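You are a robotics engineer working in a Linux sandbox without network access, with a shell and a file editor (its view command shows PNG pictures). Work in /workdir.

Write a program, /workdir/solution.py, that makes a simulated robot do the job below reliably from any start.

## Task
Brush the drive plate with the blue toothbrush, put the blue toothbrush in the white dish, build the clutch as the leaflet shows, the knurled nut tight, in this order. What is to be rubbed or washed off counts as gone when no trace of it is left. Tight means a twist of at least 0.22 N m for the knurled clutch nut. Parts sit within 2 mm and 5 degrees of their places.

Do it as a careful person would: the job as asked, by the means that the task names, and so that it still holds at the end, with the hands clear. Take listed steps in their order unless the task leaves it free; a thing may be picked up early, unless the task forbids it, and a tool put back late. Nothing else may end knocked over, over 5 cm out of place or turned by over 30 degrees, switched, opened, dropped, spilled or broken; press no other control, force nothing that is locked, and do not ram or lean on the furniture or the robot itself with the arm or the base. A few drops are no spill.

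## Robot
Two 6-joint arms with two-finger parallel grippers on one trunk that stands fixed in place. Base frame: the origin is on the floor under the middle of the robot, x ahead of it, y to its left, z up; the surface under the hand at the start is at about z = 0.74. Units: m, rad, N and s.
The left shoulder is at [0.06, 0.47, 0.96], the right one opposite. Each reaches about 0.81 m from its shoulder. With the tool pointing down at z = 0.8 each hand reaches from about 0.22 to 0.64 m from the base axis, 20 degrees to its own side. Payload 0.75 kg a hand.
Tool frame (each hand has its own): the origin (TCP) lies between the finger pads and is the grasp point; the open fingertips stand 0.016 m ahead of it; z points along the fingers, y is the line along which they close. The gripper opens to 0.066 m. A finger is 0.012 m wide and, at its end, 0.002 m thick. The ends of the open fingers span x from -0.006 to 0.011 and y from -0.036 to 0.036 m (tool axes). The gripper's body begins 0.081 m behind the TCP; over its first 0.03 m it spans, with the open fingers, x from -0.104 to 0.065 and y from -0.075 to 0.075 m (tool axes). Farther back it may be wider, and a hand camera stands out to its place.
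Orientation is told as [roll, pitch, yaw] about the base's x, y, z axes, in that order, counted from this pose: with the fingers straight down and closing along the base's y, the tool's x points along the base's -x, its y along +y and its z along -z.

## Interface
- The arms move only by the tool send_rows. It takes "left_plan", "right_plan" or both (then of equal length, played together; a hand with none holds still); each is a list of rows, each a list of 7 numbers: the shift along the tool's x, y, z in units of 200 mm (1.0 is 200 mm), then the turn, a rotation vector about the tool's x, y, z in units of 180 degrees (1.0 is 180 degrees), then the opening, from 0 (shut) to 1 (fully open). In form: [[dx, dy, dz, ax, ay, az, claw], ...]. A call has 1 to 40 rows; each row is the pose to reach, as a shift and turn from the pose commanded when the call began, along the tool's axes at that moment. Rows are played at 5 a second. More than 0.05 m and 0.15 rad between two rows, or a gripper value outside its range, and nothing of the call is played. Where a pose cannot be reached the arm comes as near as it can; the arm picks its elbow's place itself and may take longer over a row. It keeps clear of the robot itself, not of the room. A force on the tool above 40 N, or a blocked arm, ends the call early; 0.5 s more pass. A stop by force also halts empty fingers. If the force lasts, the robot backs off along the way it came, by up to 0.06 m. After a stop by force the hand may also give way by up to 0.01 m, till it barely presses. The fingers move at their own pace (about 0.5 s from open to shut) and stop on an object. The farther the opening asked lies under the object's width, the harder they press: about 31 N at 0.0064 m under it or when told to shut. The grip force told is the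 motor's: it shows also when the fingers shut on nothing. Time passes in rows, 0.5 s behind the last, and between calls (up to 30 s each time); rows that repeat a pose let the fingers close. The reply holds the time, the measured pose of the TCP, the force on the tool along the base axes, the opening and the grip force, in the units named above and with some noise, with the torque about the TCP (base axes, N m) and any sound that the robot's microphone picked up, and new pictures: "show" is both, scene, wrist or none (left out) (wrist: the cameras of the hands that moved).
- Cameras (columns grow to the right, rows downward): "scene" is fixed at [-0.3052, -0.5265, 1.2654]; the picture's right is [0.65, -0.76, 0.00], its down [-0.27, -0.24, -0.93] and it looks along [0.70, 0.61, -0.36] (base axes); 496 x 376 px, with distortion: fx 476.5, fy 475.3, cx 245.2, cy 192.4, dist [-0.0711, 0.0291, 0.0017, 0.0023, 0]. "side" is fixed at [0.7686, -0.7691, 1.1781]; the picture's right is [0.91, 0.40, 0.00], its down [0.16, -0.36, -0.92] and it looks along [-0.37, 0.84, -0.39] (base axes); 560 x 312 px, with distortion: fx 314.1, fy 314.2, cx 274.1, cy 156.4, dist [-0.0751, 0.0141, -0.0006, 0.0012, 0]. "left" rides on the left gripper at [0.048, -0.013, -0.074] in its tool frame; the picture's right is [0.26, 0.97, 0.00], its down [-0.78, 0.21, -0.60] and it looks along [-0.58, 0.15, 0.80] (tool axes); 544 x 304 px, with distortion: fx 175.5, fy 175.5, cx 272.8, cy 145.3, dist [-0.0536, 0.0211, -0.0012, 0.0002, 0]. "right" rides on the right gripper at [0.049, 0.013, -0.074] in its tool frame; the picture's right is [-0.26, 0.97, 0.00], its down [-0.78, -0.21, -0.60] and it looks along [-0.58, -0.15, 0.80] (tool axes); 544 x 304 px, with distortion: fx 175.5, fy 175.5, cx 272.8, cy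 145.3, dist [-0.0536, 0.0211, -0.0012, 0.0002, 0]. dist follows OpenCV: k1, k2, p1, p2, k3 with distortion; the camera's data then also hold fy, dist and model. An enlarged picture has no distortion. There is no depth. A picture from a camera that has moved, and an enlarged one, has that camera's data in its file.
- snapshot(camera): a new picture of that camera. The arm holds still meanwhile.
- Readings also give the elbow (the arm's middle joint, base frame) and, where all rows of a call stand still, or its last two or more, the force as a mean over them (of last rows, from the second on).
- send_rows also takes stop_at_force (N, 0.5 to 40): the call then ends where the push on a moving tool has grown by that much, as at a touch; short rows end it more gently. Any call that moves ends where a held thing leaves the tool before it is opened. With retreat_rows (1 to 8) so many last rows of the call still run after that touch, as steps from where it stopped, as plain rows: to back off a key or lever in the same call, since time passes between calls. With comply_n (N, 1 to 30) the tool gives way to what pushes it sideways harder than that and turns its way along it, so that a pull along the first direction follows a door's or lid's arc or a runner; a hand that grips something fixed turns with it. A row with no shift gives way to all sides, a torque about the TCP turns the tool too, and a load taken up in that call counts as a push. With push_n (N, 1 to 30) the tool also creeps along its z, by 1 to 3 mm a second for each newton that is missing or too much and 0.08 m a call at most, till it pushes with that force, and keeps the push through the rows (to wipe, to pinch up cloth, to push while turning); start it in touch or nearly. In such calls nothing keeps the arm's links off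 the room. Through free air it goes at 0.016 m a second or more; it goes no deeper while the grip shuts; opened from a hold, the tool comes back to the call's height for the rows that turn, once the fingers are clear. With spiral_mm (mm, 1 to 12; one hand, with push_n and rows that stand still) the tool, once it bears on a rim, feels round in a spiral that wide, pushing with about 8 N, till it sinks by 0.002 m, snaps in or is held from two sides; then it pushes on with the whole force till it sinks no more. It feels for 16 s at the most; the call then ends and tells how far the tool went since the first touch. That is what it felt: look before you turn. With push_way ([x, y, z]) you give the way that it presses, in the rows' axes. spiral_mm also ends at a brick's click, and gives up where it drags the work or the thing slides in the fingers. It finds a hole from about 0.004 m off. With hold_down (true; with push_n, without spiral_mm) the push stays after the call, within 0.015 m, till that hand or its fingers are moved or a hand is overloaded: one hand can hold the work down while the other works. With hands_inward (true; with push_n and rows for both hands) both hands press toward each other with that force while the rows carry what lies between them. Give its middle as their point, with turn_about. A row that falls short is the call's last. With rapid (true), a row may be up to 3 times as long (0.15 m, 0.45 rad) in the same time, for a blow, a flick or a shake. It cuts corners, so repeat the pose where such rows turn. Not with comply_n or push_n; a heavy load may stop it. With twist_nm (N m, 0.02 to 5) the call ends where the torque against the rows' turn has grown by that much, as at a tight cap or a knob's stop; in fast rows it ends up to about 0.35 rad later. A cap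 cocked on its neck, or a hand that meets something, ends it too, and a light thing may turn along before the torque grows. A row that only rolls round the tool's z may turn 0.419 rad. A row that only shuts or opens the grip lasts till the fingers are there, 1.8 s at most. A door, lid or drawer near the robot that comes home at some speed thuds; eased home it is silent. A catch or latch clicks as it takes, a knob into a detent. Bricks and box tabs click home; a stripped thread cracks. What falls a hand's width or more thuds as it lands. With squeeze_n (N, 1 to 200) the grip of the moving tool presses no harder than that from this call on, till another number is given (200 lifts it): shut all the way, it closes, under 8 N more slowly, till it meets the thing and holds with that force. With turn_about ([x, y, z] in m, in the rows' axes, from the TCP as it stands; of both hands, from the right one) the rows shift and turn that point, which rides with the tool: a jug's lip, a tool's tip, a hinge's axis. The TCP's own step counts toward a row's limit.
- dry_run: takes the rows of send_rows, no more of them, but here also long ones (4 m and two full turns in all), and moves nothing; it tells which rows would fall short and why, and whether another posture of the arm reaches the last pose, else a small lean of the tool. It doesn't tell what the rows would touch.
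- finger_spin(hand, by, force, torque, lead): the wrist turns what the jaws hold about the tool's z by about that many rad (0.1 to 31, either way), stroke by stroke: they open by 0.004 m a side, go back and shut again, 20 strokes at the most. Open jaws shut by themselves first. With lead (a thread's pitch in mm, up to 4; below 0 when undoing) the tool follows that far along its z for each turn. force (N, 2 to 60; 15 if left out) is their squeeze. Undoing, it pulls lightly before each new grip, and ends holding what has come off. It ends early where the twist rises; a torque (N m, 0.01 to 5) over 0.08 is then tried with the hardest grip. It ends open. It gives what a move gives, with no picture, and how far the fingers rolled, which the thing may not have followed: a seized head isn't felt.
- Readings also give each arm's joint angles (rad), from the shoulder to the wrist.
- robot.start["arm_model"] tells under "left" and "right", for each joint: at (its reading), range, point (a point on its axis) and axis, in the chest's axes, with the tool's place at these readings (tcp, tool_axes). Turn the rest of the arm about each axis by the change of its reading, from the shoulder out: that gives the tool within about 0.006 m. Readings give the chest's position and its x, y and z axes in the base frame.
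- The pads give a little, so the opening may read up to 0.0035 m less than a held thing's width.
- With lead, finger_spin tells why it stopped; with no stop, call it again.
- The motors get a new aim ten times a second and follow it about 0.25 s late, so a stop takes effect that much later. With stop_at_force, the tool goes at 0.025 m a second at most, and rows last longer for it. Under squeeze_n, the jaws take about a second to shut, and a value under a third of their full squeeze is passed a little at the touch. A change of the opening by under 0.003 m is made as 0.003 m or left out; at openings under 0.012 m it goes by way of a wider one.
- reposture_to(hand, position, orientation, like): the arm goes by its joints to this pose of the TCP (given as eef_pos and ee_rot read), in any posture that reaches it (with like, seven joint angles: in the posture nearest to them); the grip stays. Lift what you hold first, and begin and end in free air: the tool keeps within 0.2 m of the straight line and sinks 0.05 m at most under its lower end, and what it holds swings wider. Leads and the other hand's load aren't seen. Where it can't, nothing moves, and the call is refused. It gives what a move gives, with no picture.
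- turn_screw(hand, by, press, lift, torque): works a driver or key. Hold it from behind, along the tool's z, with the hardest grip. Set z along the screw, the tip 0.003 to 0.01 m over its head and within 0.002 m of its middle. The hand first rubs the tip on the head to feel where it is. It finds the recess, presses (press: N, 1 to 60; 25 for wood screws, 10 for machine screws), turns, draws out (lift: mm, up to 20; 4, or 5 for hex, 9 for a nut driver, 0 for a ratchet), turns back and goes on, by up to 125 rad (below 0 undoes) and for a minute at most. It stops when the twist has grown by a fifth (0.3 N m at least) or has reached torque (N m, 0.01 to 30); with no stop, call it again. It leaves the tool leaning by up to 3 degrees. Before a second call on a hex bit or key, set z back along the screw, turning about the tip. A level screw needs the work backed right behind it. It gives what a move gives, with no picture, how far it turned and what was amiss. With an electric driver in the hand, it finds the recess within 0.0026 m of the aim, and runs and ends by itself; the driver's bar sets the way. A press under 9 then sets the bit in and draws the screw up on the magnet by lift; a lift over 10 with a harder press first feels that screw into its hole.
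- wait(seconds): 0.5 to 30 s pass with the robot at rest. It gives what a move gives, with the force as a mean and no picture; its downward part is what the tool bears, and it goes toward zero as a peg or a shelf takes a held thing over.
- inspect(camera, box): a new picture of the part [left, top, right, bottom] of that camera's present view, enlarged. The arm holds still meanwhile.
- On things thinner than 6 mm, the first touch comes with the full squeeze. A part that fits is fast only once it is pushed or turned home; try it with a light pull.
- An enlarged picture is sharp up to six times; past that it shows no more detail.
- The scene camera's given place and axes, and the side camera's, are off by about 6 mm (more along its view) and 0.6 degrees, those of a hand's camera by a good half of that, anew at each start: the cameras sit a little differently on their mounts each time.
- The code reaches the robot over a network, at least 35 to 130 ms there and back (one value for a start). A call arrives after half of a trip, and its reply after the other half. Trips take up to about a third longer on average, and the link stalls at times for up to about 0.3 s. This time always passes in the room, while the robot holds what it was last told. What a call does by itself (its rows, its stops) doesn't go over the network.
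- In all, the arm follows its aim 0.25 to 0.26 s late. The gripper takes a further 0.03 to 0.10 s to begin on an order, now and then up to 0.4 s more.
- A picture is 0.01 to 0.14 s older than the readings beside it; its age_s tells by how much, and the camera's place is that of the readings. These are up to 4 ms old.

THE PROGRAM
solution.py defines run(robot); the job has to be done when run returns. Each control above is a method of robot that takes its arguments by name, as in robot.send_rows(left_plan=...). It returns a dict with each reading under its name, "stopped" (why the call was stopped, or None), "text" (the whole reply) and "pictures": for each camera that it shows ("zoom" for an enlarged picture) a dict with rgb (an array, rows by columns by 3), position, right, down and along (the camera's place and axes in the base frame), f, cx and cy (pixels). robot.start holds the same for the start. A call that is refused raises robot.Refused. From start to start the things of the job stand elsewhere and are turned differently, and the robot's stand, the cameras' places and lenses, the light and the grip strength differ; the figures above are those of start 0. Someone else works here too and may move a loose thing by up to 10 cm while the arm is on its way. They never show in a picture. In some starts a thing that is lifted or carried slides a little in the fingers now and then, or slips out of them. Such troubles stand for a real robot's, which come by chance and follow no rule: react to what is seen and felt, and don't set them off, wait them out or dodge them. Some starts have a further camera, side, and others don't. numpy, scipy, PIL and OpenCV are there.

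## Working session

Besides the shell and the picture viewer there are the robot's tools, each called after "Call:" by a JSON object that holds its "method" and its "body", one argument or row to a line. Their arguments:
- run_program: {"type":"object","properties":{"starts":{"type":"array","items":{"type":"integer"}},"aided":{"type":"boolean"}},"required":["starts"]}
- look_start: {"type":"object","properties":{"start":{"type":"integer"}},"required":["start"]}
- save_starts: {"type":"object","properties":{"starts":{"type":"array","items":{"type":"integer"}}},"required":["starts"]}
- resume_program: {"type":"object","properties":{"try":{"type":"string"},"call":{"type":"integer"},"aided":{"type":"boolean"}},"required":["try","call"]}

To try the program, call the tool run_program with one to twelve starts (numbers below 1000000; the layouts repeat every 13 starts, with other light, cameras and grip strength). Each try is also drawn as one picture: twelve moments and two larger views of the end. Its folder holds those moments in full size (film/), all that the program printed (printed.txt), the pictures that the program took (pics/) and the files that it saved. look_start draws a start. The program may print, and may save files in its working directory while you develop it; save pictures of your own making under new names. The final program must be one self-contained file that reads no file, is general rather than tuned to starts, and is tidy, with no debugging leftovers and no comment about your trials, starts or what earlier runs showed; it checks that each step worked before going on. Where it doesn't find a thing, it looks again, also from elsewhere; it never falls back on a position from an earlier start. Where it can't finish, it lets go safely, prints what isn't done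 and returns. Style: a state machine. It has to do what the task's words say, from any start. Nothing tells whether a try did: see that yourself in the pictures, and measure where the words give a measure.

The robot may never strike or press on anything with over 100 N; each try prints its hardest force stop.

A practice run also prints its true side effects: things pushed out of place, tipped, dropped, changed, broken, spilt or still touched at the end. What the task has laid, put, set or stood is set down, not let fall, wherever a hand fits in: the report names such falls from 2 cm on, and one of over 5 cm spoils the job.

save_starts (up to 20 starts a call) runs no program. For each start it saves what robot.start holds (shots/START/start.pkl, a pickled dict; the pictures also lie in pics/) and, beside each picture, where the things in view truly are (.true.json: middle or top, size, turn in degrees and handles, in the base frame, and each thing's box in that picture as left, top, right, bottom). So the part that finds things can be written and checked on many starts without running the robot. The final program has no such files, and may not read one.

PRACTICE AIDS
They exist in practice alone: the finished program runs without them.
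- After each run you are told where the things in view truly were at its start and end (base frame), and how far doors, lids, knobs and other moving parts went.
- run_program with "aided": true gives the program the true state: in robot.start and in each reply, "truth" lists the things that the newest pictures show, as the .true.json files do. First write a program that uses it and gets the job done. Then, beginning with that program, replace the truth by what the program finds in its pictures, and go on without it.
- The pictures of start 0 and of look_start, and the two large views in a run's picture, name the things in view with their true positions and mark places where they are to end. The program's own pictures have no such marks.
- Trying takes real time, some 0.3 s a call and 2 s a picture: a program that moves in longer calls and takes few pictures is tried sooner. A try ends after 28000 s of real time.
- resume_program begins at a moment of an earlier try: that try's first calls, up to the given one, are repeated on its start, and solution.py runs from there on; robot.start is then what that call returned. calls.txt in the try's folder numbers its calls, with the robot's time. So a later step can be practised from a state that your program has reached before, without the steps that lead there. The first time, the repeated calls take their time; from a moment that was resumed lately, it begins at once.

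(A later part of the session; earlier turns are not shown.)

```bash
cd /workdir && cat src/j_plan.py src/g_arm.py
```

```text
# ----------------------------------------------------------------------------- grips

class Grip:
    """A way to hold a part: the tool's pose in the part's frame, and the openings for it."""

    def __init__(self, T, width, gap, cost=0.0, slack=1 * MM, flush=False):
        self.T, self.width, self.opening = T, width, min(width + 2 * gap, OPENING)
        self.cost = cost
        self.slack = slack          # by how much its height may be off
        self.flush = flush          # the fingertips stand on what the part lies on


def pinch(middle, heading, tilt, low):
    """The tool's pose that has the pads' middle line at a point, and their ends at height low."""
    pad = finger_corners(0.0, 1)[[0, 1, 5, 4]] @ leaning(0, tilt).T
    pad[:, 2] += (lift := low - pad[:, 2].min())
    across = [a[0] + (b[0] - a[0]) * (middle[2] - a[2]) / (b[2] - a[2])
              for a, b in zip(pad, np.roll(pad, -1, 0)) if (a[2] - middle[2]) * (b[2] - middle[2]) < 0]
    return flat(middle[0], middle[1], 0, heading) @ pose((-np.mean(across), 0, lift), leaning(0, tilt))


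TILTS = np.array([0, 10, 18, 25, 30, 35, 40, 45, 50]) * DEG
HEADINGS = spokes(24)

# For the round parts: width, room beside each finger, slack, and the choices of the fingertips'
# height, the height of the hold and their cost.
ROUND_GRIPS = {PLATE: (28.4, 9, 3, [(18, 28, 0)]), COVER: (40, 9, 1.5, [(5, 9, 0)]),
               NUT: (35, 9, 1.5, [(3.5, 9, 0)]), SPRING: (10.4, 8, 1.8, [(11, 17, 0), (15, 19, 1)])}
# For the discs: the inner and outer radius of the wall, at the tabs or teeth and between them.
WALL_GRIPS = {FRICTION: [(30.8, 54.45), (30.8, 49.45)], STEEL: [(26.65, 50), (30.35, 50)]}


def grips_for(thing):
    """All the ways to take a thing as it lies, the best first."""
    if thing.lying and thing.kind is SPRING:
        hold = move(thing.T, UP * 15 * MM) - UP * SPRING.radius
        ground = inv(thing.T) @ flat(*hold, np.arctan2(thing.T[1, 2], thing.T[0, 2]) + np.pi)
        return [Grip(ground @ pinch((0, 0, SPRING.radius), 0, tilt, 1.5 * MM), 10.4 * MM, 8 * MM)
                for tilt in np.arange(35, 60, 5) * DEG]
    if thing.lying and thing.kind is BRUSH:
        head = move(thing.T, BRUSH_HEAD) * [1, 1, 0]
        ground = inv(thing.T) @ flat(*head[:2], TABLE, yaw_of(thing.T))
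        return [Grip(ground @ pinch(UP * 7 * MM, heading, tilt, 0), 13 * MM, 8 * MM, flush=True)
                for tilt in TILTS[:5:2] for heading in spokes(2)]
    return usual_grips(thing.kind)


@cache
def usual_grips(kind):
    if kind is BRUSH:
        grips = [Grip(pinch(BRUSH_HOLD, heading, tilt, 11 * MM), 12 * MM, 10 * MM, tilt ** 2 + 2 * heading, 1.3 * MM)
                 for tilt in TILTS[:6] for heading in spokes(2)]
    elif kind in DISCS:
        grips = wall_grips(kind)
    else:
        width, gap, slack, holds = ROUND_GRIPS[kind]
        grips = [Grip(pinch((0, 0, hold * MM), heading, tilt, low * MM), width * MM, gap * MM,
                      cost + 2 * tilt ** 2, slack * MM)
                 for low, hold, cost in holds for tilt in TILTS for heading in HEADINGS]
    return sorted(grips, key=lambda grip: grip.cost)


def wall_grips(kind):
    """A disc is too wide for the hand, so it is taken by its wall: one finger goes into its bore.
    The hold is sure only where the fingertips reach below the disc or stand square on the ground.
    At a tooth, only a well slanted finger keeps clear of the jig's stud."""
    below = max(1.2 * MM, 4 * MM - kind.height)
    for index, angle in enumerate(spokes(2 * round(2 * np.pi / kind.shape.period))):
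        inner, outer = np.array(WALL_GRIPS[kind][index % 2]) * MM
        middle = polar((inner + outer) / 2, angle, kind.height / 2)
        for heading, tilt in product((angle + np.pi / 2, angle - np.pi / 2), TILTS):
            cost = 3 * (index % 2) + 2 * tilt ** 2 + 1.5 * (inner < 28 * MM and tilt < 33 * DEG)
            yield Grip(pinch(middle, heading, tilt, -below), outer - inner, 5.5 * MM, cost)
            yield Grip(pinch(middle, heading, tilt, 0), outer - inner, 5.5 * MM,
                       cost + 4 + AWKWARD * min(2.0, tilt / TILTS[1]), flush=True)


BRUSH_HOLD = np.array([67, 0, 17.5]) * MM       # over the bristles, so that they settle flat on the work
BRUSH_HEAD, BRUSH_TAIL = np.array([[70, 0, 13], [-95, 0, 22]]) * MM
BRISTLES = np.array([67, 0, 5.3]) * MM
SCRUBBING = pose(axes=rot([0, -3.2 * DEG, 0])) @ pose(-BRISTLES)    # the brush, from the middle of the bristles
BRISTLE_RIM = np.array([(x, y, 0) for x in (-22, -11, 0, 11, 22) for y in (-6, 6)]) * MM
# The choices for a brush stroke: its radius on the plate, its angle off the wanted one, half its
# length, and the brush's turn from the arm's direction.
STROKES = np.array(list(product((34, 38, 42, 47, 52), (0, -12, 12, -24, 24), (16, 12, 9),
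                                range(-135, 136, 15)))) * [MM, DEG, MM, DEG]


def righting_path(grasp):
    """The tool's poses that lay a fallen toothbrush on its bristles, with its head at the origin.
    From its side it is rolled. From its back it is stood on its tail, just past the upright,
    and swivels in the fingers as they sink."""
    if abs(grasp[2, 1]) > 0.7:
        axes = rot([0, -4 * DEG, 0]) @ rot([-54 * DEG * np.sign(grasp[1, 2]), 0, 0])
        return np.array([pose(UP * 15 * MM, axes) @ pose(-BRUSH_HEAD) @ grasp])
    pitches = np.linspace(82, 8, 25) * DEG
    poses = [pose((-0.175, 0, 0), rot([0, -pitch, 0])) @ pose(-BRUSH_TAIL) for pitch in pitches]
    axes = (poses[0] @ grasp)[:3, :3]
    tilt = np.arctan2(-axes[0, 2], -axes[2, 2])
    return np.array([pose(move(T, BRUSH_HEAD) - UP * 5 * MM * np.sin(pitch),
                          rot([0, -tilt * max(0, 1 - pitch / 1.25), 0]) @ axes)
                     @ pose(-move(inv(grasp), BRUSH_HEAD)) for T, pitch in zip(poses, pitches)])


class Planner:
    """Chooses grips, places and strokes that the arms can reach and that leave room for the hand."""

    def __init__(self, world):
        self.world = world
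        self.failed = []            # poses of the tool at which a taking went wrong

    def cost(self, arm, T, width, rise, thing):
        """The cost of a pose of the tool that is come down on from a height. A stretched arm lands less surely."""
        cost = arm.strain(T)
        if cost < np.inf:
            cost += 0.3 * arm.strain(shifted(T, UP * rise)) + max(0.0, (arm.chain.stretch(T) - 0.545) / 0.025) ** 2
        if cost < np.inf:
            cost += self.world.crowding(T, width, thing)
        return cost

    def taking(self, arm, thing, grip):
        T = thing.T @ grip.T
        cost = grip.cost + self.cost(arm, T, grip.opening, 30 * MM, thing)
        if cost < np.inf and thing.kind in DISCS:
            tips = np.r_[finger_points(grip.opening, 12 * MM), finger_points(grip.width, 12 * MM)]
            room = self.world.clearance(move(T, tips) + UP * 2.5 * MM * grip.flush, [thing], 3 * MM)
            cost += (2 - room / (1.5 * MM)) ** 2 if room > 0.5 * MM else np.inf
        return cost + sum(2 for other in self.failed if length(step_of(inv(T) @ other) / ALIKE) < 1)

    def taking_later(self, arm, thing):
        """The least cost of taking a thing once the clutch stands on the jig."""
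        self.world.things.append(Thing(CLUTCH, self.world.one(JIG).T))
        cost = self.best(arm, thing, lambda grip: (0.0, None))[2]
        self.world.things.pop()
        return cost

    def placing(self, arm, thing, places, rise=30 * MM):
        """A function that tells for a grip on the thing the least cost of the places, and that place."""
        @cache
        def cost(numbers, width):
            return self.cost(arm, np.reshape(numbers, (4, 4)), width + 5 * MM, rise, thing)

        return cache(lambda grip: min(((cost(tuple((place @ grip.T).round(5).ravel()), grip.width), place)
                                       for place in places), key=lambda option: option[0], default=(np.inf, None)))

    def best(self, arm, thing, placing, limit=np.inf):
        """The best grip on a thing for placing it, the place, and their cost, if that is below the limit."""
        best = None, None, np.inf
        for grip in grips_for(thing):
            if grip.cost >= limit:
                break
            if grip.cost + arm.strain(thing.T @ grip.T) < limit and grip.cost + placing(grip)[0] < limit:
                cost = self.taking(arm, thing, grip) + placing(grip)[0]
                if cost < limit:
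                    best, limit = (grip, placing(grip)[1], cost), cost
        return best

    def place_for(self, hand, places, rise):
        """The best of the places for the thing as it lies in the hand; None if none will do."""
        costs = [self.cost(hand, place @ hand.grasp, hand.width + 5 * MM, rise, hand.held) for place in places]
        return places[int(np.argmin(costs))] if min(costs, default=np.inf) < np.inf else None

    def stands(self, thing, shoulders):
        """The poses in which a thing may be put by. A disc may also lean on the drive plate's rim,
        which leaves room for the fingertips beneath it."""
        stands = [flat(*spot) for spot in self.world.free_spots(thing, shoulders)]
        for plate in self.world.all(PLATE) if thing.kind in DISCS else []:
            for spot in self.world.free_spots(thing, shoulders, plate):
                stands.append(pose(spot + UP * 50 * MM * LEAN, rot(unit(np.cross(plate.middle - spot, UP)) * LEAN)))
        return stands

    def shift(self, hand, thing, user, onward, limit=np.inf):
        """The grip and the place with which a hand best puts a part ready for its user, and their cost.
        onward(part, limit) tells the cost of the work that is to follow."""
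        best, period = (None, None, np.inf), thing.kind.shape.period or HEADINGS[1]
        least = self.best(hand, thing, lambda grip: (0.0, None), limit)[2]
        for stand, first in product(self.stands(thing, [hand.chain.shoulder, user.chain.shoulder]),
                                    np.arange(0, period - 0.01, max(HEADINGS[1], period / 12))):
            if least >= limit:
                break
            places = [stand @ flat(0, 0, 0, yaw) for yaw in spokes(round(2 * np.pi / period), first)]
            self.world.things.remove(thing)
            later = onward(Thing(thing.kind, places[0]), limit - least)
            self.world.things.append(thing)
            if later < limit - least:
                placing = self.placing(hand, thing, [shifted(place, UP * MM) for place in places])
                grip, place, cost = self.best(hand, thing, placing, limit - later)
                if grip:
                    best, limit = (grip, shifted(place, -UP * MM), later + cost), later + cost - 0.1
        return best

    def coaxing(self, hand, disc):
        """The grip, in the jig's frame, whose inner finger stands on the hub within the high side
        of a hanging disc, and draws that side over the hub's edge as it closes; None if there is none."""
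        jig = self.world.one(JIG).T
        T, options = inv(jig) @ disc.T, []
        high = -T[:2, 3] - 40 * MM * T[:2, 2]
        for aside, side, tilt in product(np.array([0, -15, 15, -30, 30]) * DEG, (1, -1), TILTS):
            angle = np.arctan2(high[1], high[0]) + aside
            start = (WALL_GRIPS[disc.kind][0][0] - 3.5) * MM + T[:3, 3] @ polar(1, angle)
            pull, low = min(32 * MM - start, 16 * MM), HUB_TOP + 0.8 * MM
            grip = Grip(pinch(polar(start + pull + 15 * MM, angle, low + MM), angle + side * np.pi / 2, tilt, low),
                        30 * MM, pull, flush=True)
            cost = self.cost(hand, jig @ grip.T, grip.opening, 30 * MM, disc)
            options.append((cost + 6 * aside ** 2 + tilt ** 2, grip))
        cost, grip = min(options, key=lambda option: option[0])
        return grip if cost < np.inf else None

    def righting(self, hand, brush, grasp):
        """The cost of laying a fallen toothbrush on its bristles, and the best place for its head."""
        path = righting_path(grasp)[::-3]
        body = np.vstack([move(T, np.r_[BODY, WRIST]) for T in path])
        strip = np.mgrid[-185:32:12, -6:7:12, 4:5].reshape(3, -1).T * MM
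        best, ground = (np.inf, None), outline_of(self.world.ground)
        for x, y, yaw in product(np.arange(0.2, 0.75, 0.02), np.arange(-0.6, 0.3, 0.02), HEADINGS):
            place, cost = flat(x, y, TABLE, yaw), 0.0
            if (min(cv2.pointPolygonTest(ground, end[:2], True) for end in move(place, strip[[0, -1]])) < -25 * MM
                    or any((cost := max(cost, hand.strain(place @ T, 2.3))) >= best[0] for T in path)):
                continue
            room = min(self.world.clearance(move(place, strip), [brush], floor=False),
                       self.world.clearance(move(place, body), [brush]))
            if room > 6 * MM:
                best = min(best, (cost + (20 * MM - room) / (4 * MM), place), key=lambda option: option[0])
        return best

    def rubbing(self, hand, plate, grasp):
        """The cost of a brush stroke on each eighth of the plate's place, from the arm's far side on."""
        home = hand.bearing(plate.middle) - yaw_of(plate.T)
        return np.array([self.stroke(hand, plate, home + angle, grasp)[2] for angle in spokes(8, np.pi / 8)])

    def stroke(self, hand, plate, angle, grasp):
        """The tool's pose in the middle of a brush stroke near an angle on the plate, half its length,
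        and its cost. Strokes swing about the shoulder, whose lag then tells how hard the bristles bear."""
        radius, off, half, aside = STROKES.T
        middle = move(plate.T, polar(radius, angle + off, FACE))
        home = np.arctan2(*(middle - hand.chain.shoulder).T[1::-1])
        way = polar(half, home + np.pi / 2)
        points = np.r_[finger_points(14 * MM), move(inv(grasp), BRUSH.points)]

        def from_hub(points):
            """How far from the plate's axis points that ride with the bristles come, in each stroke."""
            passed = ((middle - plate.middle)[:, None] + way[:, None] * [[-1], [0], [1]]) @ [[1], [1j], [0]]
            return np.abs(passed + np.exp(1j * (home + aside))[:, None, None] * (points @ [1, 1j, 0]))

        riding, swept = move(SCRUBBING @ grasp, points), from_hub(BRISTLE_RIM)
        costs = (off / 0.3) ** 2 + (16 * MM - half) / (10 * MM) + (swept.max((1, 2)) - 54 * MM).clip(0) / (12 * MM)
        costs[swept.min((1, 2)) < 20.5 * MM] = np.inf
        costs[from_hub(riding[riding[:, 2] < PLATE.height]).min((1, 2)) < 18 * MM] = np.inf
        ignore, best = [plate] + self.world.all(BRUSH), (None, 0.0, AWKWARD)
        for k in np.argsort(costs):
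            if costs[k] >= best[2]:
                break
            T = flat(*middle[k], home[k] + aside[k]) @ SCRUBBING @ grasp
            cost = costs[k] + hand.strain(T)
            if cost < best[2]:
                passed = np.vstack([move(T, points) + side * way[k] for side in (-1, 1)] + [move(T, BODY)])
                if self.world.clearance(passed + UP * 5 * MM, ignore) > 8 * MM:
                    best = T, half[k], cost
        return best

    def turns(self, hand, nut):
        """The grip on the nut that allows the longest turns, and the yaws from and to which it turns."""
        home, options = hand.bearing(nut.middle), []
        for tilt in TILTS:
            grasp, ends = pinch((0, 0, 9 * MM), 0, tilt, 3.5 * MM), []
            for way in (5 * DEG, -5 * DEG):
                yaw = home
                while abs(yaw - home) < 2.3 and self.cost(hand, flat(*nut.T[:3, 3], yaw + way) @ grasp,
                                                          NUT_OPENING, 10 * MM, nut) < 6:
                    yaw += way
                ends.append(yaw)
            options.append((ends[0] - ends[1] - tilt, grasp, *ends))
        return max(options, key=lambda option: option[0])[1:]


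ALIKE = np.repeat([10 * MM, 0.3], 3)        # poses that differ by less count as the same
NUT_OPENING = 46 * MM
LEAN = 4.3 * DEG            # of a disc that lies on the drive plate's rim

# ----------------------------------------------------------------------------- the arms

class Arm:
    """One arm: its readings, the errors found in them, and its moves.

    Poses are true ones. `errors` holds the joints' offsets (6), the base's shift and
    tilt (5) and the camera's place on its mount (6).
    """

    ERROR_SPREAD = np.r_[np.array([1.2, 1, 1, 4, 1.5, 4]) * DEG, np.array([3, 3, 4]) * MM,
                         np.full(2, 0.3 * DEG), np.array([4, 4, 7]) * MM, np.full(3, 0.4 * DEG)]
    PLAY = np.array([0.07, 0.85, 0.3, 0.1, 0.15, 0.1]) * DEG      # lag of each joint by friction
    SAG = np.array([0, -0.7, 0.1, 0, -0.2, 0]) * DEG              # and by the arm's weight
    RUN_UP = np.array([0.35, 0.3, 0.4, 0.5, 0.5, 0.5]) * DEG
    GIVE = 0.32 * DEG           # of the shoulder, for each newton in the hand
    STRETCH = 0.594             # the farthest that the wrist goes from the shoulder
    REACH = 0.745               # and the farthest that a slanting hand takes things from
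    TOUCH = 4.0                 # friction alone reads as less upward force than this

    def __init__(self, robot, name):
        self.robot, self.name = robot, name
        start = robot.start
        self.chain = Chain(start["arm_model"][name], np.array(start["chest position"]).round(2))
        self.lens = start["pictures"][name]
        self.read(start)
        self.told_mount = inv(self.told) @ View(self.lens).told
        self.errors = np.zeros(len(self.ERROR_SPREAD))
        self.claw = min(1.0, self.width / OPENING + 0.01)
        self.lag = np.c_[self.SAG, self.PLAY]           # per joint: steady part, part by direction
        self.lag_doubt = np.array([np.diag([0.5 * DEG, 0.25 * p]) ** 2 for p in self.PLAY])
        self.side = np.zeros(6)                         # which way each joint last went
        self.aim, self.goal = self.told, self.q

    def read(self, reply):
        axes = Rotation.from_euler("xyz", reply[self.name + "_ee_rot"]).as_matrix() @ FINGERS_DOWN
        self.told = pose(reply[self.name + "_eef_pos"], axes)
        self.q = self.chain.inverse(self.told)
        self.width = reply[self.name + "_width"]
        self.force = np.array(reply[self.name + "_wrist_force"])
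        self.reply = reply

    def says(self, words):
        return words in self.reply["text"]

    # -- the calibrated model

    @property
    def base(self):
        foot = self.chain.shoulder
        return pose(foot) @ nudge(np.r_[self.errors[6:11], 0]) @ pose(-foot)

    @property
    def mount(self):
        return self.told_mount @ nudge(self.errors[11:])

    def tool_at(self, q):
        return self.base @ self.chain.forward(q + self.errors[:6])[0]

    @property
    def tool(self):
        return self.tool_at(self.q)

    def joints_for(self, T):
        return self.chain.inverse(inv(self.base) @ T) - self.errors[:6]

    def camera_at(self, q):
        """The camera's pose, and its twist about the origin per joint angle and per error."""
        T, points, axes = self.chain.forward(q + self.errors[:6])
        camera = self.base @ T @ self.mount
        by_joint = np.c_[np.cross(points, axes), axes].T
        by_base = carry(pose(self.chain.shoulder))[:, :5]
        return camera, by_joint, np.c_[by_joint, by_base, carry(camera)]

    def strain(self, T, twist=1.7):
        """How awkward a pose is for the arm; infinite if it is out of reach or twists the forearm too far."""
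        told = inv(self.base) @ T
        stretch = self.chain.stretch(told)
        if not 0.17 < stretch < self.STRETCH:
            return np.inf
        q = self.chain.inverse(told) - self.errors[:6]
        low, high = self.chain.limits.T
        if np.any((q < low + 0.05) | (q > high - 0.05)) or q[4] < 0.3 or abs(q[3]) > twist:
            return np.inf
        return (max(0, (stretch - 0.56) / 0.034) ** 2 + max(0, (0.8 - q[4]) / 0.4) ** 2
                + 0.5 * q[3] ** 2 + 0.1 * q[5] ** 2)

    # -- moves

    def send(self, route, learn=None, **options):
        """Play joint angles as rows, each led by the lag that its joints will have."""
        aims, last, pace = [], self.aim, 3 if options.get("rapid") else 1
        for q in route:
            self.side = np.clip(self.side + (q - self.goal) / (0.06 * DEG), -1, 1)
            self.goal = q
            aim = self.chain.forward(q + self.lag[:, 0] + self.lag[:, 1] * self.side)[0]
            step = step_of(inv(last) @ aim)
            count = 1 + int(max(length(step[:3]) / 0.048, length(step[3:]) / 0.145) / pace)
            aims += [last @ nudge(step * (k + 1) / count) for k in range(count)]
            last = aim
        rows = []
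        for aim in aims:
            step = step_of(inv(self.aim) @ aim)
            rows.append([*(step[:3] / 0.2).tolist(), *(step[3:] / np.pi).tolist(), self.claw])
            if len(rows) == 40 or length(step[3:]) > 2.5 or aim is aims[-1]:
                self.read(self.robot.send_rows(**{self.name + "_plan": rows}, **options))
                self.aim, rows = aim, []
                if self.reply["stopped"] or self.says("commanded pose is now") or self.says("out of reach"):
                    self.resume()
                    return False
        if learn is not None and self.force[2] < self.TOUCH:
            self.learn(learn)
        return True

    def resume(self):
        """Take up from the readings after the robot has moved the arm by itself."""
        self.side, self.goal, self.aim = np.zeros(6), self.q, self.told
        self.lag_doubt[:, 0, 0] += (0.3 * self.PLAY) ** 2

    def learn(self, travel):
        """Correct the joints' lags by how far they came to rest from their goal."""
        for j, miss in enumerate(self.goal - self.q):
            doubt, h = self.lag_doubt[j], np.array([1.0, self.side[j]])
            doubt[0, 0] += (0.1 * DEG) ** 2 * (0.5 + 10 * travel)
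            gain = doubt @ h / (h @ doubt @ h + (0.13 * DEG) ** 2)
            self.lag[j] += gain * np.clip(miss, -2 * DEG, 2 * DEG)
            doubt -= np.outer(gain, h @ doubt)
        play = np.clip(self.lag[:, 1], self.PLAY - 0.1 * DEG, 1.5 * self.PLAY)
        self.lag = np.c_[self.lag[:, 0] + (self.lag[:, 1] - play) * self.side, play]

    def burden(self, weight):
        """Allow for the shoulder's sag under a weight that is taken up or, below 0, put off."""
        self.lag[1, 0] -= weight * self.GIVE
        self.lag_doubt[1, 0, 0] += (0.5 * weight * self.GIVE) ** 2

    def line(self, T, step, start=None):
        """Joint angles along a straight line of the tool."""
        start = self.tool_at(self.goal) if start is None else start
        shift, turn = T[:3, 3] - start[:3, 3], rotvec(T @ inv(start))
        count = int(np.ceil(max(length(shift) / step, length(turn) / 0.13, 1)))
        return [self.joints_for(pose(start[:3, 3] + shift * t, rot(turn * t) @ start[:3, :3]))
                for t in np.arange(1, count + 1) / count]

    def sweep(self, q):
        """Joint angles along a straight line of the joints."""
        change = q - self.goal
        count = int(np.ceil(max(np.abs(change) @ [0.65, 0.65, 0.4, 0.2, 0.2, 0] / 0.035,
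                                length(change) / 0.12, 1)))
        return list(self.goal + np.outer(np.arange(1, count + 1) / count, change))

    def slide(self, T, step, **options):
        route = self.line(T, step)
        return self.send(route + route[-1:], **options)

    def stroke(self, T, height, free=False):
        """Come down on a pose from above. The joints stick, so each takes a run-up and arrives
        from a known side. A stroke that touches nothing teaches how far they lag."""
        heights = np.r_[np.linspace(height, 2.5 * MM, 1 + int(height / (4 * MM))), 1 * MM, 0, 0]
        down = [self.joints_for(shifted(T, UP * z)) for z in heights]
        start = down[0] - np.where(down[-1] >= down[0], 1, -1) * self.RUN_UP
        route = self.line(shifted(T, UP * height), 8 * MM)[:-1] + [start, start] + down
        return self.send(route, learn=0.1 if free else None)

    def miss(self, T, point=TIP):
        """By what a point of the hand is off from where it would be at this pose."""
        return move(self.tool, point) - move(T, point)

    def poise(self, T, point=TIP, within=0.7 * MM):
        """Repeat strokes in free air until they end close to the pose."""
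        for _ in range(4):
            if not self.stroke(T, 9 * MM, free=True):
                return False
            if length(self.miss(T, point)) < within:
                break
        return True

    def ease(self):
        """Take the strain off the shoulder, which would else creep on or keep pressing."""
        self.side[1] *= 0.4
        self.goal = np.r_[self.goal[0], self.q[1], self.goal[2:]]

    def raised(self, T, lift):
        """The pose that much higher, drawn in as far as the arm's reach demands."""
        inward = unit(np.r_[(self.chain.shoulder - T[:3, 3])[:2], 0])
        for pull in np.arange(0, 0.2, 0.003):
            high = shifted(T, UP * lift + inward * pull)
            if self.chain.stretch(inv(self.base) @ high) < self.STRETCH + 3 * MM:
                break
        return high

    def grip(self, width, rows=4, **options):
        self.claw = float(np.clip(width / OPENING, 0, 1))
        return self.send([self.goal] * rows, **options)

    def bearing(self, point):
        """The direction from the shoulder to a point."""
        return np.arctan2(*(point - self.chain.shoulder)[1::-1])

    # -- pictures

    def look(self, points=None, margin=0.1, zoom=6.0):
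        """A picture from the hand's camera, enlarged round points given in the camera's frame."""
        size = np.array(self.lens["rgb"].shape[1::-1], float)
        low, span = np.zeros(2), size
        if points is not None:
            xy = points[:, :2] / np.maximum(points[:, 2:], 0.02)
            square = np.minimum(np.sum(xy ** 2, 1, keepdims=True), 3)
            xy *= 1 + self.lens["dist"][0] * square + self.lens["dist"][1] * square ** 2
            pixels = np.clip(xy * self.lens["f"] + [self.lens["cx"], self.lens["cy"]], 0, size)
            span = size * np.clip(np.max(np.ptp(pixels, axis=0) / size) * (1 + margin), 1 / zoom, 1)
            low = np.clip((pixels.min(0) + pixels.max(0) - span) / 2, 0, size - span)
        box = [int(v) for v in np.round(np.r_[low, low + span])]
        view = View(self.robot.inspect(camera=self.name, box=box)["pictures"]["zoom"])
        view.q = self.chain.inverse(view.told @ inv(self.told_mount))
        return view
```

```bash
cd /workdir && for r in runs/03[3-9]_start* runs/04[01]_start*; do [ -f $r/out.txt ] || continue; echo -n "$r: "; grep -E "(sight|hold) drive plate" $r/out.txt | grep -E "T\([0-9]+,[0-9]+,(6[89]|70|12[0-9])\)" | sed -E 's/.* y(-?[0-9]+)\/(-?[0-9]+).*/\1/' | tr '\n' ' '; echo; done; sed -n 148,200p runs/040_start89/out.txt | cut -c1-170; cat src/d_parts.py | sed -n 1,140p
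```

```text
runs/033_start54: -92 -92 -92 -92 -92 -92 -92 -92 -92 -92 -92 -92 -92 -93 
runs/033_start56: 
runs/033_start59: 
runs/033_start62: 
runs/034_start66: -90 -90 -90 -90 -90 -90 -90 -90 -90 -90 -90 -89 -89 -90 -90 -90 -90 
runs/034_start67: -90 -90 -90 -90 -90 -90 -90 -91 -91 -91 -91 -91 -91 -91 -91 -91 
runs/034_start73: 
runs/034_start77: -90 -90 -90 -90 -90 -90 -90 -90 -90 -90 -90 -90 -90 -90 -90 -90 
runs/035_start65: 
runs/035_start72: 
runs/035_start75: 
runs/035_start76: 
runs/036_start78: -90 -89 -89 -89 -89 -89 -89 -88 -88 -88 -88 -88 -88 -88 -88 -88 
runs/036_start85: -90 -90 -90 -90 -90 -90 -90 -90 -90 -90 -90 -90 -90 -90 -90 -90 
runs/036_start88: -89 -90 -90 -90 -90 -90 -90 -90 -90 -90 -90 -90 -90 -90 -90 -90 
runs/036_start89: 
runs/037_start85: 
runs/037_start88: 
runs/038_start67: 
runs/038_start70: 
runs/038_start78: 
runs/038_start89: 
runs/039_start67: 
runs/039_start72: 
runs/039_start78: 
runs/039_start89: 
runs/040_start81: -90 -90 -90 -90 -90 -90 -90 -90 -90 -90 -90 -90 -90 -90 -90 -90 
runs/040_start82: -89 -89 -89 -90 -90 -90 -90 -90 -90 -90 -90 -91 -91 -91 -91 -91 
runs/040_start84: -90 -89 -89 -90 -90 -90 -90 -90 -90 -90 -90 -90 -90 -90 -90 -90 
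runs/040_start89: -90 -88 -88 -87 -87 -87 -87 -88 -88 -89 -89 -89 -89 -89 -89 -89 
runs/041_start79: -90 -90 -90 -90 -90 -90 -90 -90 -90 -90 -90 -89 -89 -89 -89 -89 -89 
runs/041_start83: -90 -90 -90 -89 -89 -89 -89 -89 -89 -89 -89 -89 -89 -90 -90 -90 
runs/041_start86: -90 -90 -90 -90 -90 -90 -90 -90 -90 -89 -89 -89 -89 -90 -90 -90 
runs/041_start87: -90 -90 -90 -90 -90 -90 -90 -90 -90 -90 -90 -90 -90 -90 -90 -90 
  84 hold friction disc 0.98 130 [-0.7  0.9  0.4 -0.1 -0.5 -1.4] w23.4 wide 0.98 T(594,523,49) d[-9  5  1] y-116/19 t0
== fit_part t=991 cpu 45 friction disc
  place t10 h -14 s0.523
  85 hold friction disc 0.93 124 [-0.   0.1  0.1  0.3  0.4  0.1] w23.4 wide 0.95 T(523,170,119) d[-5  4  0] y-135/1 t1
  86 hold friction disc 0.92 123 [-0.2 -0.1  0.  -0.1 -0.  -0.1] w23.4 wide 0.92 T(519,170,67) d[-5  4  0] y-135/0 t5
  87 sight jig 0.71 60 [0.2 0.7 0.5 0.2 0.1 0.3]  
  disc [-0.46  0.06 -1.  ] yaw -0.1 dip 4.7 [0.  0.  4.8]
== check_seat t=1024 cpu 46 
  88 sight friction disc 0.94 168 [ 0.7 -0.3 -0.1 -0.  -0.  -0.8]  T(520,170,53) d[-4  4  1] y-136/0 t0
== take_part t=1024 cpu 46 drive plate
  89 sight drive plate 0.91 303 [-0.   0.1  0.2 -0.1  0.2  0.5]  T(420,28,17) d[-3  3  0] y-123/-123 t0
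  cost 0.1  grip left t10 h -12 s0.534 w28 
  90 sight drive plate 0.83 246 [ 0.1 -0.   0.1 -0.1  0.2 -0. ]  T(420,28,17) d[-3  3  0] y-123/-123 t0
  take [-0.1 -0.1  0.6] [-0.3  0.   1. ] w46.0
  closed [ 0.1 -0.1  0.5] [-3.   3.3  3.1] w30.3
  91 hold drive plate 0.74 166 [ 0.1 -0.4 -0.   0.2  0.1  0. ] w30.3 wide 0.74 T(420,28,52) d[-4  3  0] y-123/-123 t0
== fit_part t=1049 cpu 47 drive plate
  place t10 h   4 s0.514
  92 hold drive plate 0.68 153 [ 0.2 -0.5 -0.1  0.  -0.  -0. ] w30.3 wide 0.68 T(520,170,139) d[-5  4  0] y-90/-89 t1
  93 hold drive plate 0.66 148 [-0.1 -0.5  0.1 -0.  -0.1  0. ] w30.3 wide 0.66 T(519,171,123) d[-5  4  0] y-90/-89 t0
  94 sight jig 0.83 5 [-0.2 -0.2  0.1 -0.  -0.  -0. ]  
  peck [-0.8  0.5 -5.5] [0. 0. 0.] [0. 0. 0.] [-1.6  0.2 -1.8] w30.2
  peck [-0.2 -0.4 -5.4] [0. 0. 0.] [0. 0. 0.] [-0.9  0.3 -1.6] w30.2
  settle [ 0.6 -0.6 -0.2] [-0.1  0.5  2.9] w30.2
== check_seat t=1084 cpu 48 
  95 sight drive plate 0.88 232 [ 0.7  0.2 -0.1 -0.1  0.1  2.1]  T(520,170,69) d[-5  4  1] y-88/-87 t0
== take_part t=1084 cpu 49 spring
  96 sight spring 0.96 78 [ 0.9  0.8 -0.1  0.   0.   0.1]  T(564,420,11) d[-8  4  0] y68/0 t0
  cost 0.0  grip left t 0 h -10 s0.501 w10 
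  97 sight spring 0.94 77 [-0.1  0.5  0.1  0.  -0.   0. ]  T(564,420,11) d[-8  5  0] y68/0 t0
  take [ 0.  -1.3  1.3] [ 0.3 -0.4  2.9] w26.0
  closed [-0.3 -0.7 -0.5] [-4.4 -0.3  5.2] w10.1
  98 hold spring 0.76 32 [-0.   0.3 -0.1 -0.  -0.2  0. ] w10.1 wide 0.79 T(564,421,44) d[-8  5  0] y68/0 t0
== fit_part t=1106 cpu 49 spring
  place t 0 h  -8 s0.539
  99 hold spring 0.98 43 [ 0.4 -0.1 -0.   0.2  0.1  0.1] w10.1 wide 0.98 T(491,149,85) d[-4  4  0] y38/-30 t1
  100 hold spring 0.84 36 [-0.4 -0.2  0.1 -0.   0.1  0.1] w10.1 wide 0.84 T(490,147,73) d[-4  4  0] y37/-30 t0
  101 sight drive plate 0.86 167 [ 0.  -0.2 -0.2 -0.1  0.   0. ]  T(520,170,69) d[-5  4  1] y-88/-87 t0
  peck [ 0.3  0.4 -3.6] [0. 0. 0.] [0. 0. 0.] [-0.2  0.   5.9] w10.1
  settle [0.3 0.4 0.6] [-0.1  0.4  8.4] w10.1
== check_seat t=1137 cpu 50 
  102 sight drive plate 0.88 188 [ 0.3 -0.2  0.3  0.   0.1 -0. ]  T(520,170,69) d[-5  3  1] y-87/-87 t0
  103 sight spring 1.00 62 [-0.6  0.3  0.4 -0.   0.7  0. ]  T(490,147,66) d[-5  4  1] y37/-30 t0
== take_part t=1137 cpu 50 spring
  104 sight spring 0.95 77 [ 1.5 -1.7 -0.1  0.  -0.  -0.1]  T(463,261,11) d[-5  3  0] y-78/0 t0
  cost 0.0  grip left t 0 h  27 s0.450 w10 
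  105 sight spring 0.90 74 [-0.2  0.   0.1  0.1 -0.  -0. ]  T(463,261,11) d[-6  3  0] y-78/0 t0
  take [ 0.5 -0.1  0.9] [-0.4 -0.7  2.3] w26.8
  closed [0.8 0.2 0.7] [-0.2 -0.5  6.7] w10.1
  106 hold spring 0.84 35 [ 0.3  0.3 -0.1 -0.2 -0.4 -0.1] w10.1 wide 0.84 T(463,261,44) d[-6  4  1] y-78/0 t0
== fit_part t=1156 cpu 50 spring
  place t 0 h -10 s0.515
  107 hold spring 0.89 40 [-0.  -0.3 -0.1  0.   0.2 -0. ] w10.1 wide 0.89 T(484,178,86) d[-5  4  0] y-123/-45 t1

# ----------------------------------------------------------------------------- the parts

TABLE = 0.74
PLATFORM = (0.18, 0.835)        # the front and the top of the platform that the arms stand on
REST = 14 * MM                  # height of the wooden rests under the discs
KEY = -np.pi / 2                # where the jig's key points
FACE = 6.15 * MM                # height of the drive plate's face
HUB_TOP, PLATE_TOP, SHAFT_TOP, STUD_TOP = 55 * MM, 86.6 * MM, 88.5 * MM, 102.5 * MM      # heights on the jig
ON_BRISTLES = pose(-UP * 10 * MM, rot([0, -7 * DEG, 0]))        # the toothbrush on the table
FALLEN = [pose(UP * height * MM, rot([roll * DEG, 0, 0]) @ rot([0, -1.5 * DEG, 0])) @ pose(-UP * 20 * MM)
          for roll, height in ((180, 3), (100, 6.5), (-100, 6.5))]      # on its back and on its sides
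HOLES = polar(38.04, spokes(7, -4.0 * DEG)) * MM        # the spring holes, from the keyway on


def jig_shape():
    s, sides, notches = Shape(2 * np.pi), spokes(4), spokes(6, KEY)
    s.line((69.15, -65, 10.2), (69.15, 65, 10.2), 24, (-1, 0, 0), sides)
    s.line((69.15, -65, 0), (69.15, 65, 0), 24, (1, 0, 0), sides)
    for side in sides:
        s.ring(5.25, 14.9, 12, -1, polar(83.35, side + np.pi / 4))
    s.ring(51.3, 45.8, 120, -1)
    s.ring(51.3, 40.2, 120, 1)
    s.ring(29.55, 54.65, 90, -1, gaps=(6, KEY, 9.2))
    s.ring(29.55, 45.8, 90, 1, gaps=(6, KEY, 9.2))
    s.line((25.4, -3, 54.65), (25.4, 3, 54.65), 3, (-1, 0, 0), notches)
    for sign in (1, -1):
        s.line((25.9, 4.1 * sign, 53.65), (28.9, 4.1 * sign, 53.65), 2, (0, sign, 0), notches)
        s.line((29.25, 4.1 * sign, 46.8), (29.25, 4.1 * sign, 52.6), 3, (1, 0, 0), notches)
        s.line((1.6 * sign, -10, 55.6), (1.6 * sign, -10, 66), 4)
    s.ring(7.85, 54.65, 20, 1)
    s.ring(4.95, 102.5, 20)
    s.block((-70, -70, 0), (70, 70, 15))
    s.body(0, 23.2, 10, 40.2)
    s.body(0, 51.3, 40.2, 45.8)
    s.body(0, 29.1, 45.8, 54.65)
    s.body(0, 7.85, 54.65, 88.5, 10)
    s.body(0, 5.85, 88.5, 102.5, 4)
    return s


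def friction_shape():
    s, tabs = Shape(np.pi / 4), spokes(8)
    s.ring(49.45, 3.45, 128)
    s.ring(30.8, 3.45, 96)
    s.line((54.45, -5, 2.6), (54.45, 5, 2.6), 4, (-1, 0, 0), tabs)
    for sign in (1, -1):
        s.line((50.5, 5.95 * sign, 2.6), (54, 5.95 * sign, 2.6), 2, (0, -sign, 0), tabs)
    s.body(30.8, 49.45, 0, 3.45)
    return s


def steel_shape():
    s, teeth = Shape(np.pi / 3), spokes(6)
    s.ring(50, 2.05, 128)
    s.ring(50, 0.5, 128, 1)
    s.ring(30.35, 2.05, 96, gaps=(6, 0, 8.2))
    s.ring(30.35, 0.5, 96, -1, gaps=(6, 0, 8.2))
    s.line((26.65, -2.6, 2.05), (26.65, 2.6, 2.05), 3, turns=teeth)
    for sign in (1, -1):
        s.line((27.1, 3.1 * sign, 2.05), (29.6, 3.1 * sign, 2.05), 2, (0, -sign, 0), teeth)
    s.body(30.35, 50, 0.5, 2.05)
    return s


def plate_shape():
    s, tabs = Shape(2 * np.pi), spokes(8, 16.3 * DEG)
    s.twins = spokes(len(HOLES))[1:]
    s.ring(56.85, 6.15, 128, gaps=(8, tabs[0], 17), plain=1)
    s.line((61.2, -5.9, 6.95), (61.2, 5.9, 6.95), 4, (-1, 0, 0), tabs)
    s.line((55.2, -5.9, 6.95), (55.2, 5.9, 6.95), 4, turns=tabs, plain=1)
    for sign in (1, -1):
        s.line((56.2, 6.9 * sign, 6.95), (60.7, 6.9 * sign, 6.95), 3, (0, -sign, 0), tabs)
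    for hole in HOLES:
        s.ring(6.2, 6.15, 20, 0, hole / MM, plain=-1)
    s.ring(2.45, 6.15, 12, 0, polar(49.8, 176.3 * DEG), plain=-1)
    s.ring(9.8, 34.25, 30, gaps=(1, 0, 7), plain=-1)
    s.body(9.8, 14.2, 6.15, 34.25)
    s.body(9.8, 56.85, 3, 6.15)
    s.body(9.8, 19, 6.15, 8)
    return s


def cover_shape():
    s = Shape()
    s.ring(46.55, 3.0, 128, -1)
    s.ring(46.55, 0.85, 128, 1)
    s.ring(20.6, 12.8, 64)
    s.ring(20.6, 3.0, 64, 1)
    s.ring(14.2, 12.8, 48)
    s.body(14.2, 46.55, 0.85, 3.0)
    s.body(14.2, 20.6, 3.0, 12.8, 3)
    return s


def nut_shape():
    s = Shape()
    s.ring(17.5, 14.5, 80, weight=0.5)
    s.ring(17.5, 0.5, 80, 1, weight=0.5)
    s.ring(6.2, 14.5, 40)
    s.body(6.2, 17.5, 0.5, 14.5, 6)
    return s


def spring_shape():
    s = Shape()
    s.ring(5.72, 22.1, 40, -1)
    s.ring(5.72, 0.5, 40, 1)
    s.ring(3.85, 22.1, 30)
    s.body(3.85, 5.76, 0.5, 22.1, 12)
    return s


def brush_shape():
    """The brush as it lies on its rest: the head toward +x, the bristles down."""
    s = Rod((-10, 30), (6.8, 4.3))
    side = [(-95, 0), (-93.5, 4), (-88, 6.8), (-60, 6.7), (-20, 5.7), (-3, 5.8), (28, 3.1), (39, 3.1),
            (51, 6.2), (84, 5.9), (92.5, 3.6), (95, 0)]
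    for (a, u), (b, v) in zip(side, side[1:]):
        for sign in (1, -1):
            s.line((a, u * sign, 20 - 0.022 * a), (b, v * sign, 20 - 0.022 * b), 2 + int((b - a) / 3),
                   weight=2 if b - a < 3 else 1)
    s.block((-95, -7, 19), (-25, 7, 28))
    s.block((-25, -6, 16), (45, 6, 25))
    s.block((45, -6, 4.5), (89, 6, 20))
    s.block((89, -4, 14), (95, 4, 19))
    return s


def brush_rest_shape():
    s = Shape(np.pi)
    for x in (-42.5, 42.5):
        for sign in (1, -1):
            s.line((x + 4.8 * sign, -20, 16), (x + 4.8 * sign, 20, 16), 10)
            s.line((x - 4, 20 * sign, 16), (x + 4, 20 * sign, 16), 3)
    s.block((-48, -20, 0), (48, 20, 16))
    return s


def disc_rest_shape():
```

```bash
cd /workdir && sed -n 1,130p src/i_a_world.py; cat exp/drop2.py; cat ed.py; cat lib.py; cat mockall.sh
```

```text
# ----------------------------------------------------------------------------- what lies where

class Thing:
    """Something on the table, where it was last seen."""

    def __init__(self, kind, T, level=TABLE):
        self.kind, self.T = kind, T
        self.level = level          # the height that it lies flat on, if that is known
        self.spot = None            # its place in the calibration, for as long as it stays put
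        self.rest = None            # what it lies on, if not on the table
        self.known = False          # it has been seen from close by
        self.moves = 0              # how often it has been moved to a handier place
        self.fitted = False

    @property
    def middle(self):
        return move(self.T, UP * self.kind.height / 2)

    @property
    def points(self):
        return move(self.T, self.kind.points)

    @property
    def lying(self):
        """Whether it has fallen over."""
        return self.T[2, 2] < 0.7

    @property
    def landmark(self):
        return self.kind in LANDMARKS and self.level is not None and not self.fitted

    def sits_in(self, seat):
        off = inv(seat) @ self.T
        return length(off[:2, 3]) < 2 * MM and abs(off[2, 3]) + 0.5 * self.kind.reach * tilt_of(off) < 2.3 * MM

    def spread(self, doubt, turn):
        """The covariance, in its own frame, of its pose if it may be this far off along the table."""
        rise, tilt = (0, 0) if self.level is not None else (max(doubt / 2, 2 * MM), max(10 * doubt, 2 * DEG))
        back = carry(pose(axes=self.T[:3, :3].T))
        return back @ scatter([doubt, doubt, rise], [tilt, tilt, turn]) @ back.T

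    def postures(self, bearing, steepest=0.4):
        """The other ways in which the thing may lie at its place, with their levels."""
        upright = flat(*self.T[:3, 3], yaw_of(self.T))
        if self.kind is BRUSH:
            ways = [(T, TABLE) for T in (ON_BRISTLES, *FALLEN)] + [(np.eye(4), None)]
            x, y, _ = move(self.T, UP * 20 * MM)
            return [(flat(x, y, TABLE, yaw) @ T, level) for T, level in ways for yaw in spokes(2, yaw_of(self.T))]
        if self.kind is SPRING:
            on_side = pose((-SPRING.height / 2, 0, SPRING.radius), rot([0, np.pi / 2, 0]))
            return [(flat(*self.T[:3, 3], bearing + yaw) @ on_side, self.level)
                    for yaw in np.arange(100, 270, 20) * DEG if not self.lying]
        leans = [polar(lean, spokes(round(1 + 23 * lean))) for lean in np.arange(0, steepest + 0.1, 0.2)]
        return [(upright @ pose(axes=rot(lean)), None) for lean in np.vstack(leans) if self.kind is not DISH]


AWKWARD = 8                 # the cost of a pose that is taken only for want of a better one


class World:
    """The things that are known, and the room that they leave."""

    CARRY = 45 * MM             # nothing travels lower than this over the table

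    def __init__(self):
        self.things = []
        self.ground = np.zeros((0, 2))      # points where things were found, so that there is table

    def all(self, kind):
        return [thing for thing in self.things if thing.kind is kind]

    def one(self, kind):
        return self.all(kind)[0]

    def add(self, thing):
        """Enter a thing, and its rest unless that is known already."""
        if thing.rest:
            known = [rest for rest in self.all(thing.rest.kind) if length(rest.middle - thing.rest.middle) < 0.04]
            self.things += [] if known else [thing.rest]
            thing.rest = (known or [thing.rest])[0]
        self.things.append(thing)

    def vacancy(self, kind, place):
        """How believable it is, from 0 to 1, that one more such thing lies at a place."""
        belief = 1.0
        for thing in self.things:
            if thing.kind is LEAFLET:
                belief *= (place - thing.T[:2, 3]) @ unit(thing.T[:2, 0]) < 0
            elif thing.kind is kind:
                belief *= length(place - thing.middle[:2]) > kind.radius + 8 * MM
            elif thing.kind is not DISC_REST and within(thing.points, place):
                belief = min(belief, 0.5)
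        return belief

    def clearance(self, points, ignore=(), enough=20 * MM, floor=True):
        """How far the nearest of the points is from the robot's platform, any thing or, with floor, the table."""
        low, high = points.min(0), points.max(0)
        least = min(enough, low[2] - TABLE) if floor else enough
        if low[0] < PLATFORM[0] + least:
            least = min(least, np.max(points[:, ::2] - PLATFORM, 1).min())
        for thing in self.things:
            kind, place = thing.kind, thing.T[:3, 3]
            if thing not in ignore and length(place - place.clip(low, high)) < kind.reach + least:
                local = (points - place) @ thing.T[:3, :3]
                near = local[np.all(np.abs(local - kind.box[0]) < kind.box[1] + max(least, 0.0), 1)]
                least = min(least, kind.shape.distance(near).min()) if len(near) else least
        return least

    def lift(self, points):
        """How much higher the points have to be to pass over everything."""
        lift = max(0.0, TABLE + self.CARRY - points[:, 2].min())
        while lift < 0.2 and self.clearance(points + UP * lift) < 20 * MM:
            lift += 8 * MM
        return lift

    def way_out(self, thing):
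        """The shift that draws a fallen thing out from under the clutch; None if it can be lifted as it lies."""
        jig = self.one(JIG).T[:3, 3]
        points, outward = thing.points - jig, unit((thing.middle - jig) * [1, 1, 0])
        under = points[(np.hypot(*points.T[:2]) < 64 * MM) & (points[:, 2] < 36 * MM)]
        if len(under):
            return outward * (68 * MM - (under @ outward).min()) + UP * (36 * MM - under[:, 2].max())
        return None

    def drop(self, thing):
        """Let a thing fall straight down, on whatever is under its rim."""
        thing.T, thing.known = flat(*thing.T[:3, 3], yaw_of(thing.T)), False
        rim = thing.kind.points[np.linalg.norm(thing.kind.points[:, :2], axis=1) > 0.9 * thing.kind.radius]
# ---- injected drops of discs and cover on the way to the jig, no brushing, no springs
import os
RNG=np.random.default_rng(int.from_bytes(os.urandom(4),'little'))
STEPS[4:]=[(COVER,59.6*MM),(NUT,NUT_ON)]
DROPS={FRICTION:[.8,3],STEEL:[.85,3],PLATE:[0,0],SPRING:[0,0],COVER:[.9,2],NUT:[0,0],BRUSH:[0,0]}
def _send_rows(s,**k):
    if getattr(s,'opening',None):
        plan=k.get('left_plan') or k['right_plan']
        for row in plan[-4:]: row[6]=s.opening
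        s.opening=None
    return s.r.send_rows(**k)
Spy.send_rows=_send_rows
PlainHand=Hand
class Hand(PlainHand):
    fuse=None
    def burden(s,w):
        super().burden(w); s.fuse=None
        if s.held and DROPS[s.held.kind][1]>0 and RNG.random()<DROPS[s.held.kind][0]: s.fuse=RNG.uniform(.025,.11) if RNG.random()<.7 else -1
    def send(s,route,learn=None,**o):
        if s.held and s.fuse is not None and len(route)>5 and sys._getframe(1).f_code.co_name=='travel':
            jig=s.world.one(JIG).T[:2,3]; d=np.array([length((s.tool_at(q)@inv(s.grasp))[:2,3]-jig) for q in route])
            k=int(RNG.integers(2,len(route)-2)) if s.fuse<0 or d.min()>s.fuse else int(np.argmax(d<s.fuse))
            if s.fuse>0 and d.min()<s.fuse and k>0:
                w=(d[k-1]-s.fuse)/(d[k-1]-d[k]); last=route[k-1]+w*(route[k]-route[k-1]); part=list(route[:k])+[last]*4
            else: part=list(route[:k+1])+[route[k]]*3
            kind=s.held.kind; s.fuse=None; DROPS[kind][1]-=1
            if len(part)>30: super().send(part[:-8]); part=part[-8:]
            s.robot.opening=(s.width+7*MM)/OPENING; super().send(part); s.grip(0); print('  DROP',kind.name,np.round(((s.tool@inv(s.grasp))[:3,3]-np.r_[jig,TABLE])*1e3),'w%.1f'%(s.width*1e3))
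            return s.width>.5*s.hold.width
        return super().send(route,learn,**o)
Dev.brush=lambda s:s.begin(s.build)
Job.PATIENCE=200
_build=Job.build
Dev.build=lambda s:s.begin(s.finish) if s.step[0] is NUT or max(h.reply['time'] for h in s.hands)>1900 else _build(s)
Dev.clear_jig=lambda s:(setattr(s,'cleared',True),s.begin(s.build))[1]
import re
def sub(f,a,b,n=1):
    s=open('src/'+f).read(); assert s.count(a)>=1,(f,a); assert n!=1 or s.count(a)==1,(f,a,s.count(a)); open('src/'+f,'w').write(s.replace(a,b))
def between(f,a,b,new):
    s=open('src/'+f).read(); i=s.index(a); j=s.index(b,i+1) if b else len(s); open('src/'+f,'w').write(s[:i]+new+s[j:])
import glob,os
for _f in sorted(glob.glob('/workdir/src/[a-z]_*.py')): exec(compile(open(_f).read(),_f,'exec'),globals())
python3 mk.py exp/dev3.py
for l in ${@:-0 1 2 3 4 5 6 7 8 9 10 11 12}; do echo $l; done | xargs -P 2 -I{} sh -c 'timeout 500 python3 mock.py {} > /tmp/mock_{}.log 2>&1'
for l in ${@:-0 1 2 3 4 5 6 7 8 9 10 11 12}; do tail -n 1 /tmp/mock_$l.log; grep -E 'turns|Trouble|shiftplan.*lean|== (turn_pl|put_down)|grip.* w(19|20|23|24)' /tmp/mock/$l/out.txt | sed -E 's/ +/ /g; s/cost [0-9.]+//; s/ (grip|shiftplan)//; s/s0\././g' | uniq | tr '\n' ';' | cut -c1-560; grep -oE ' cost [0-9.inf]+' /tmp/mock/$l/out.txt | awk '{printf "%s ",$2}'; echo; done
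```

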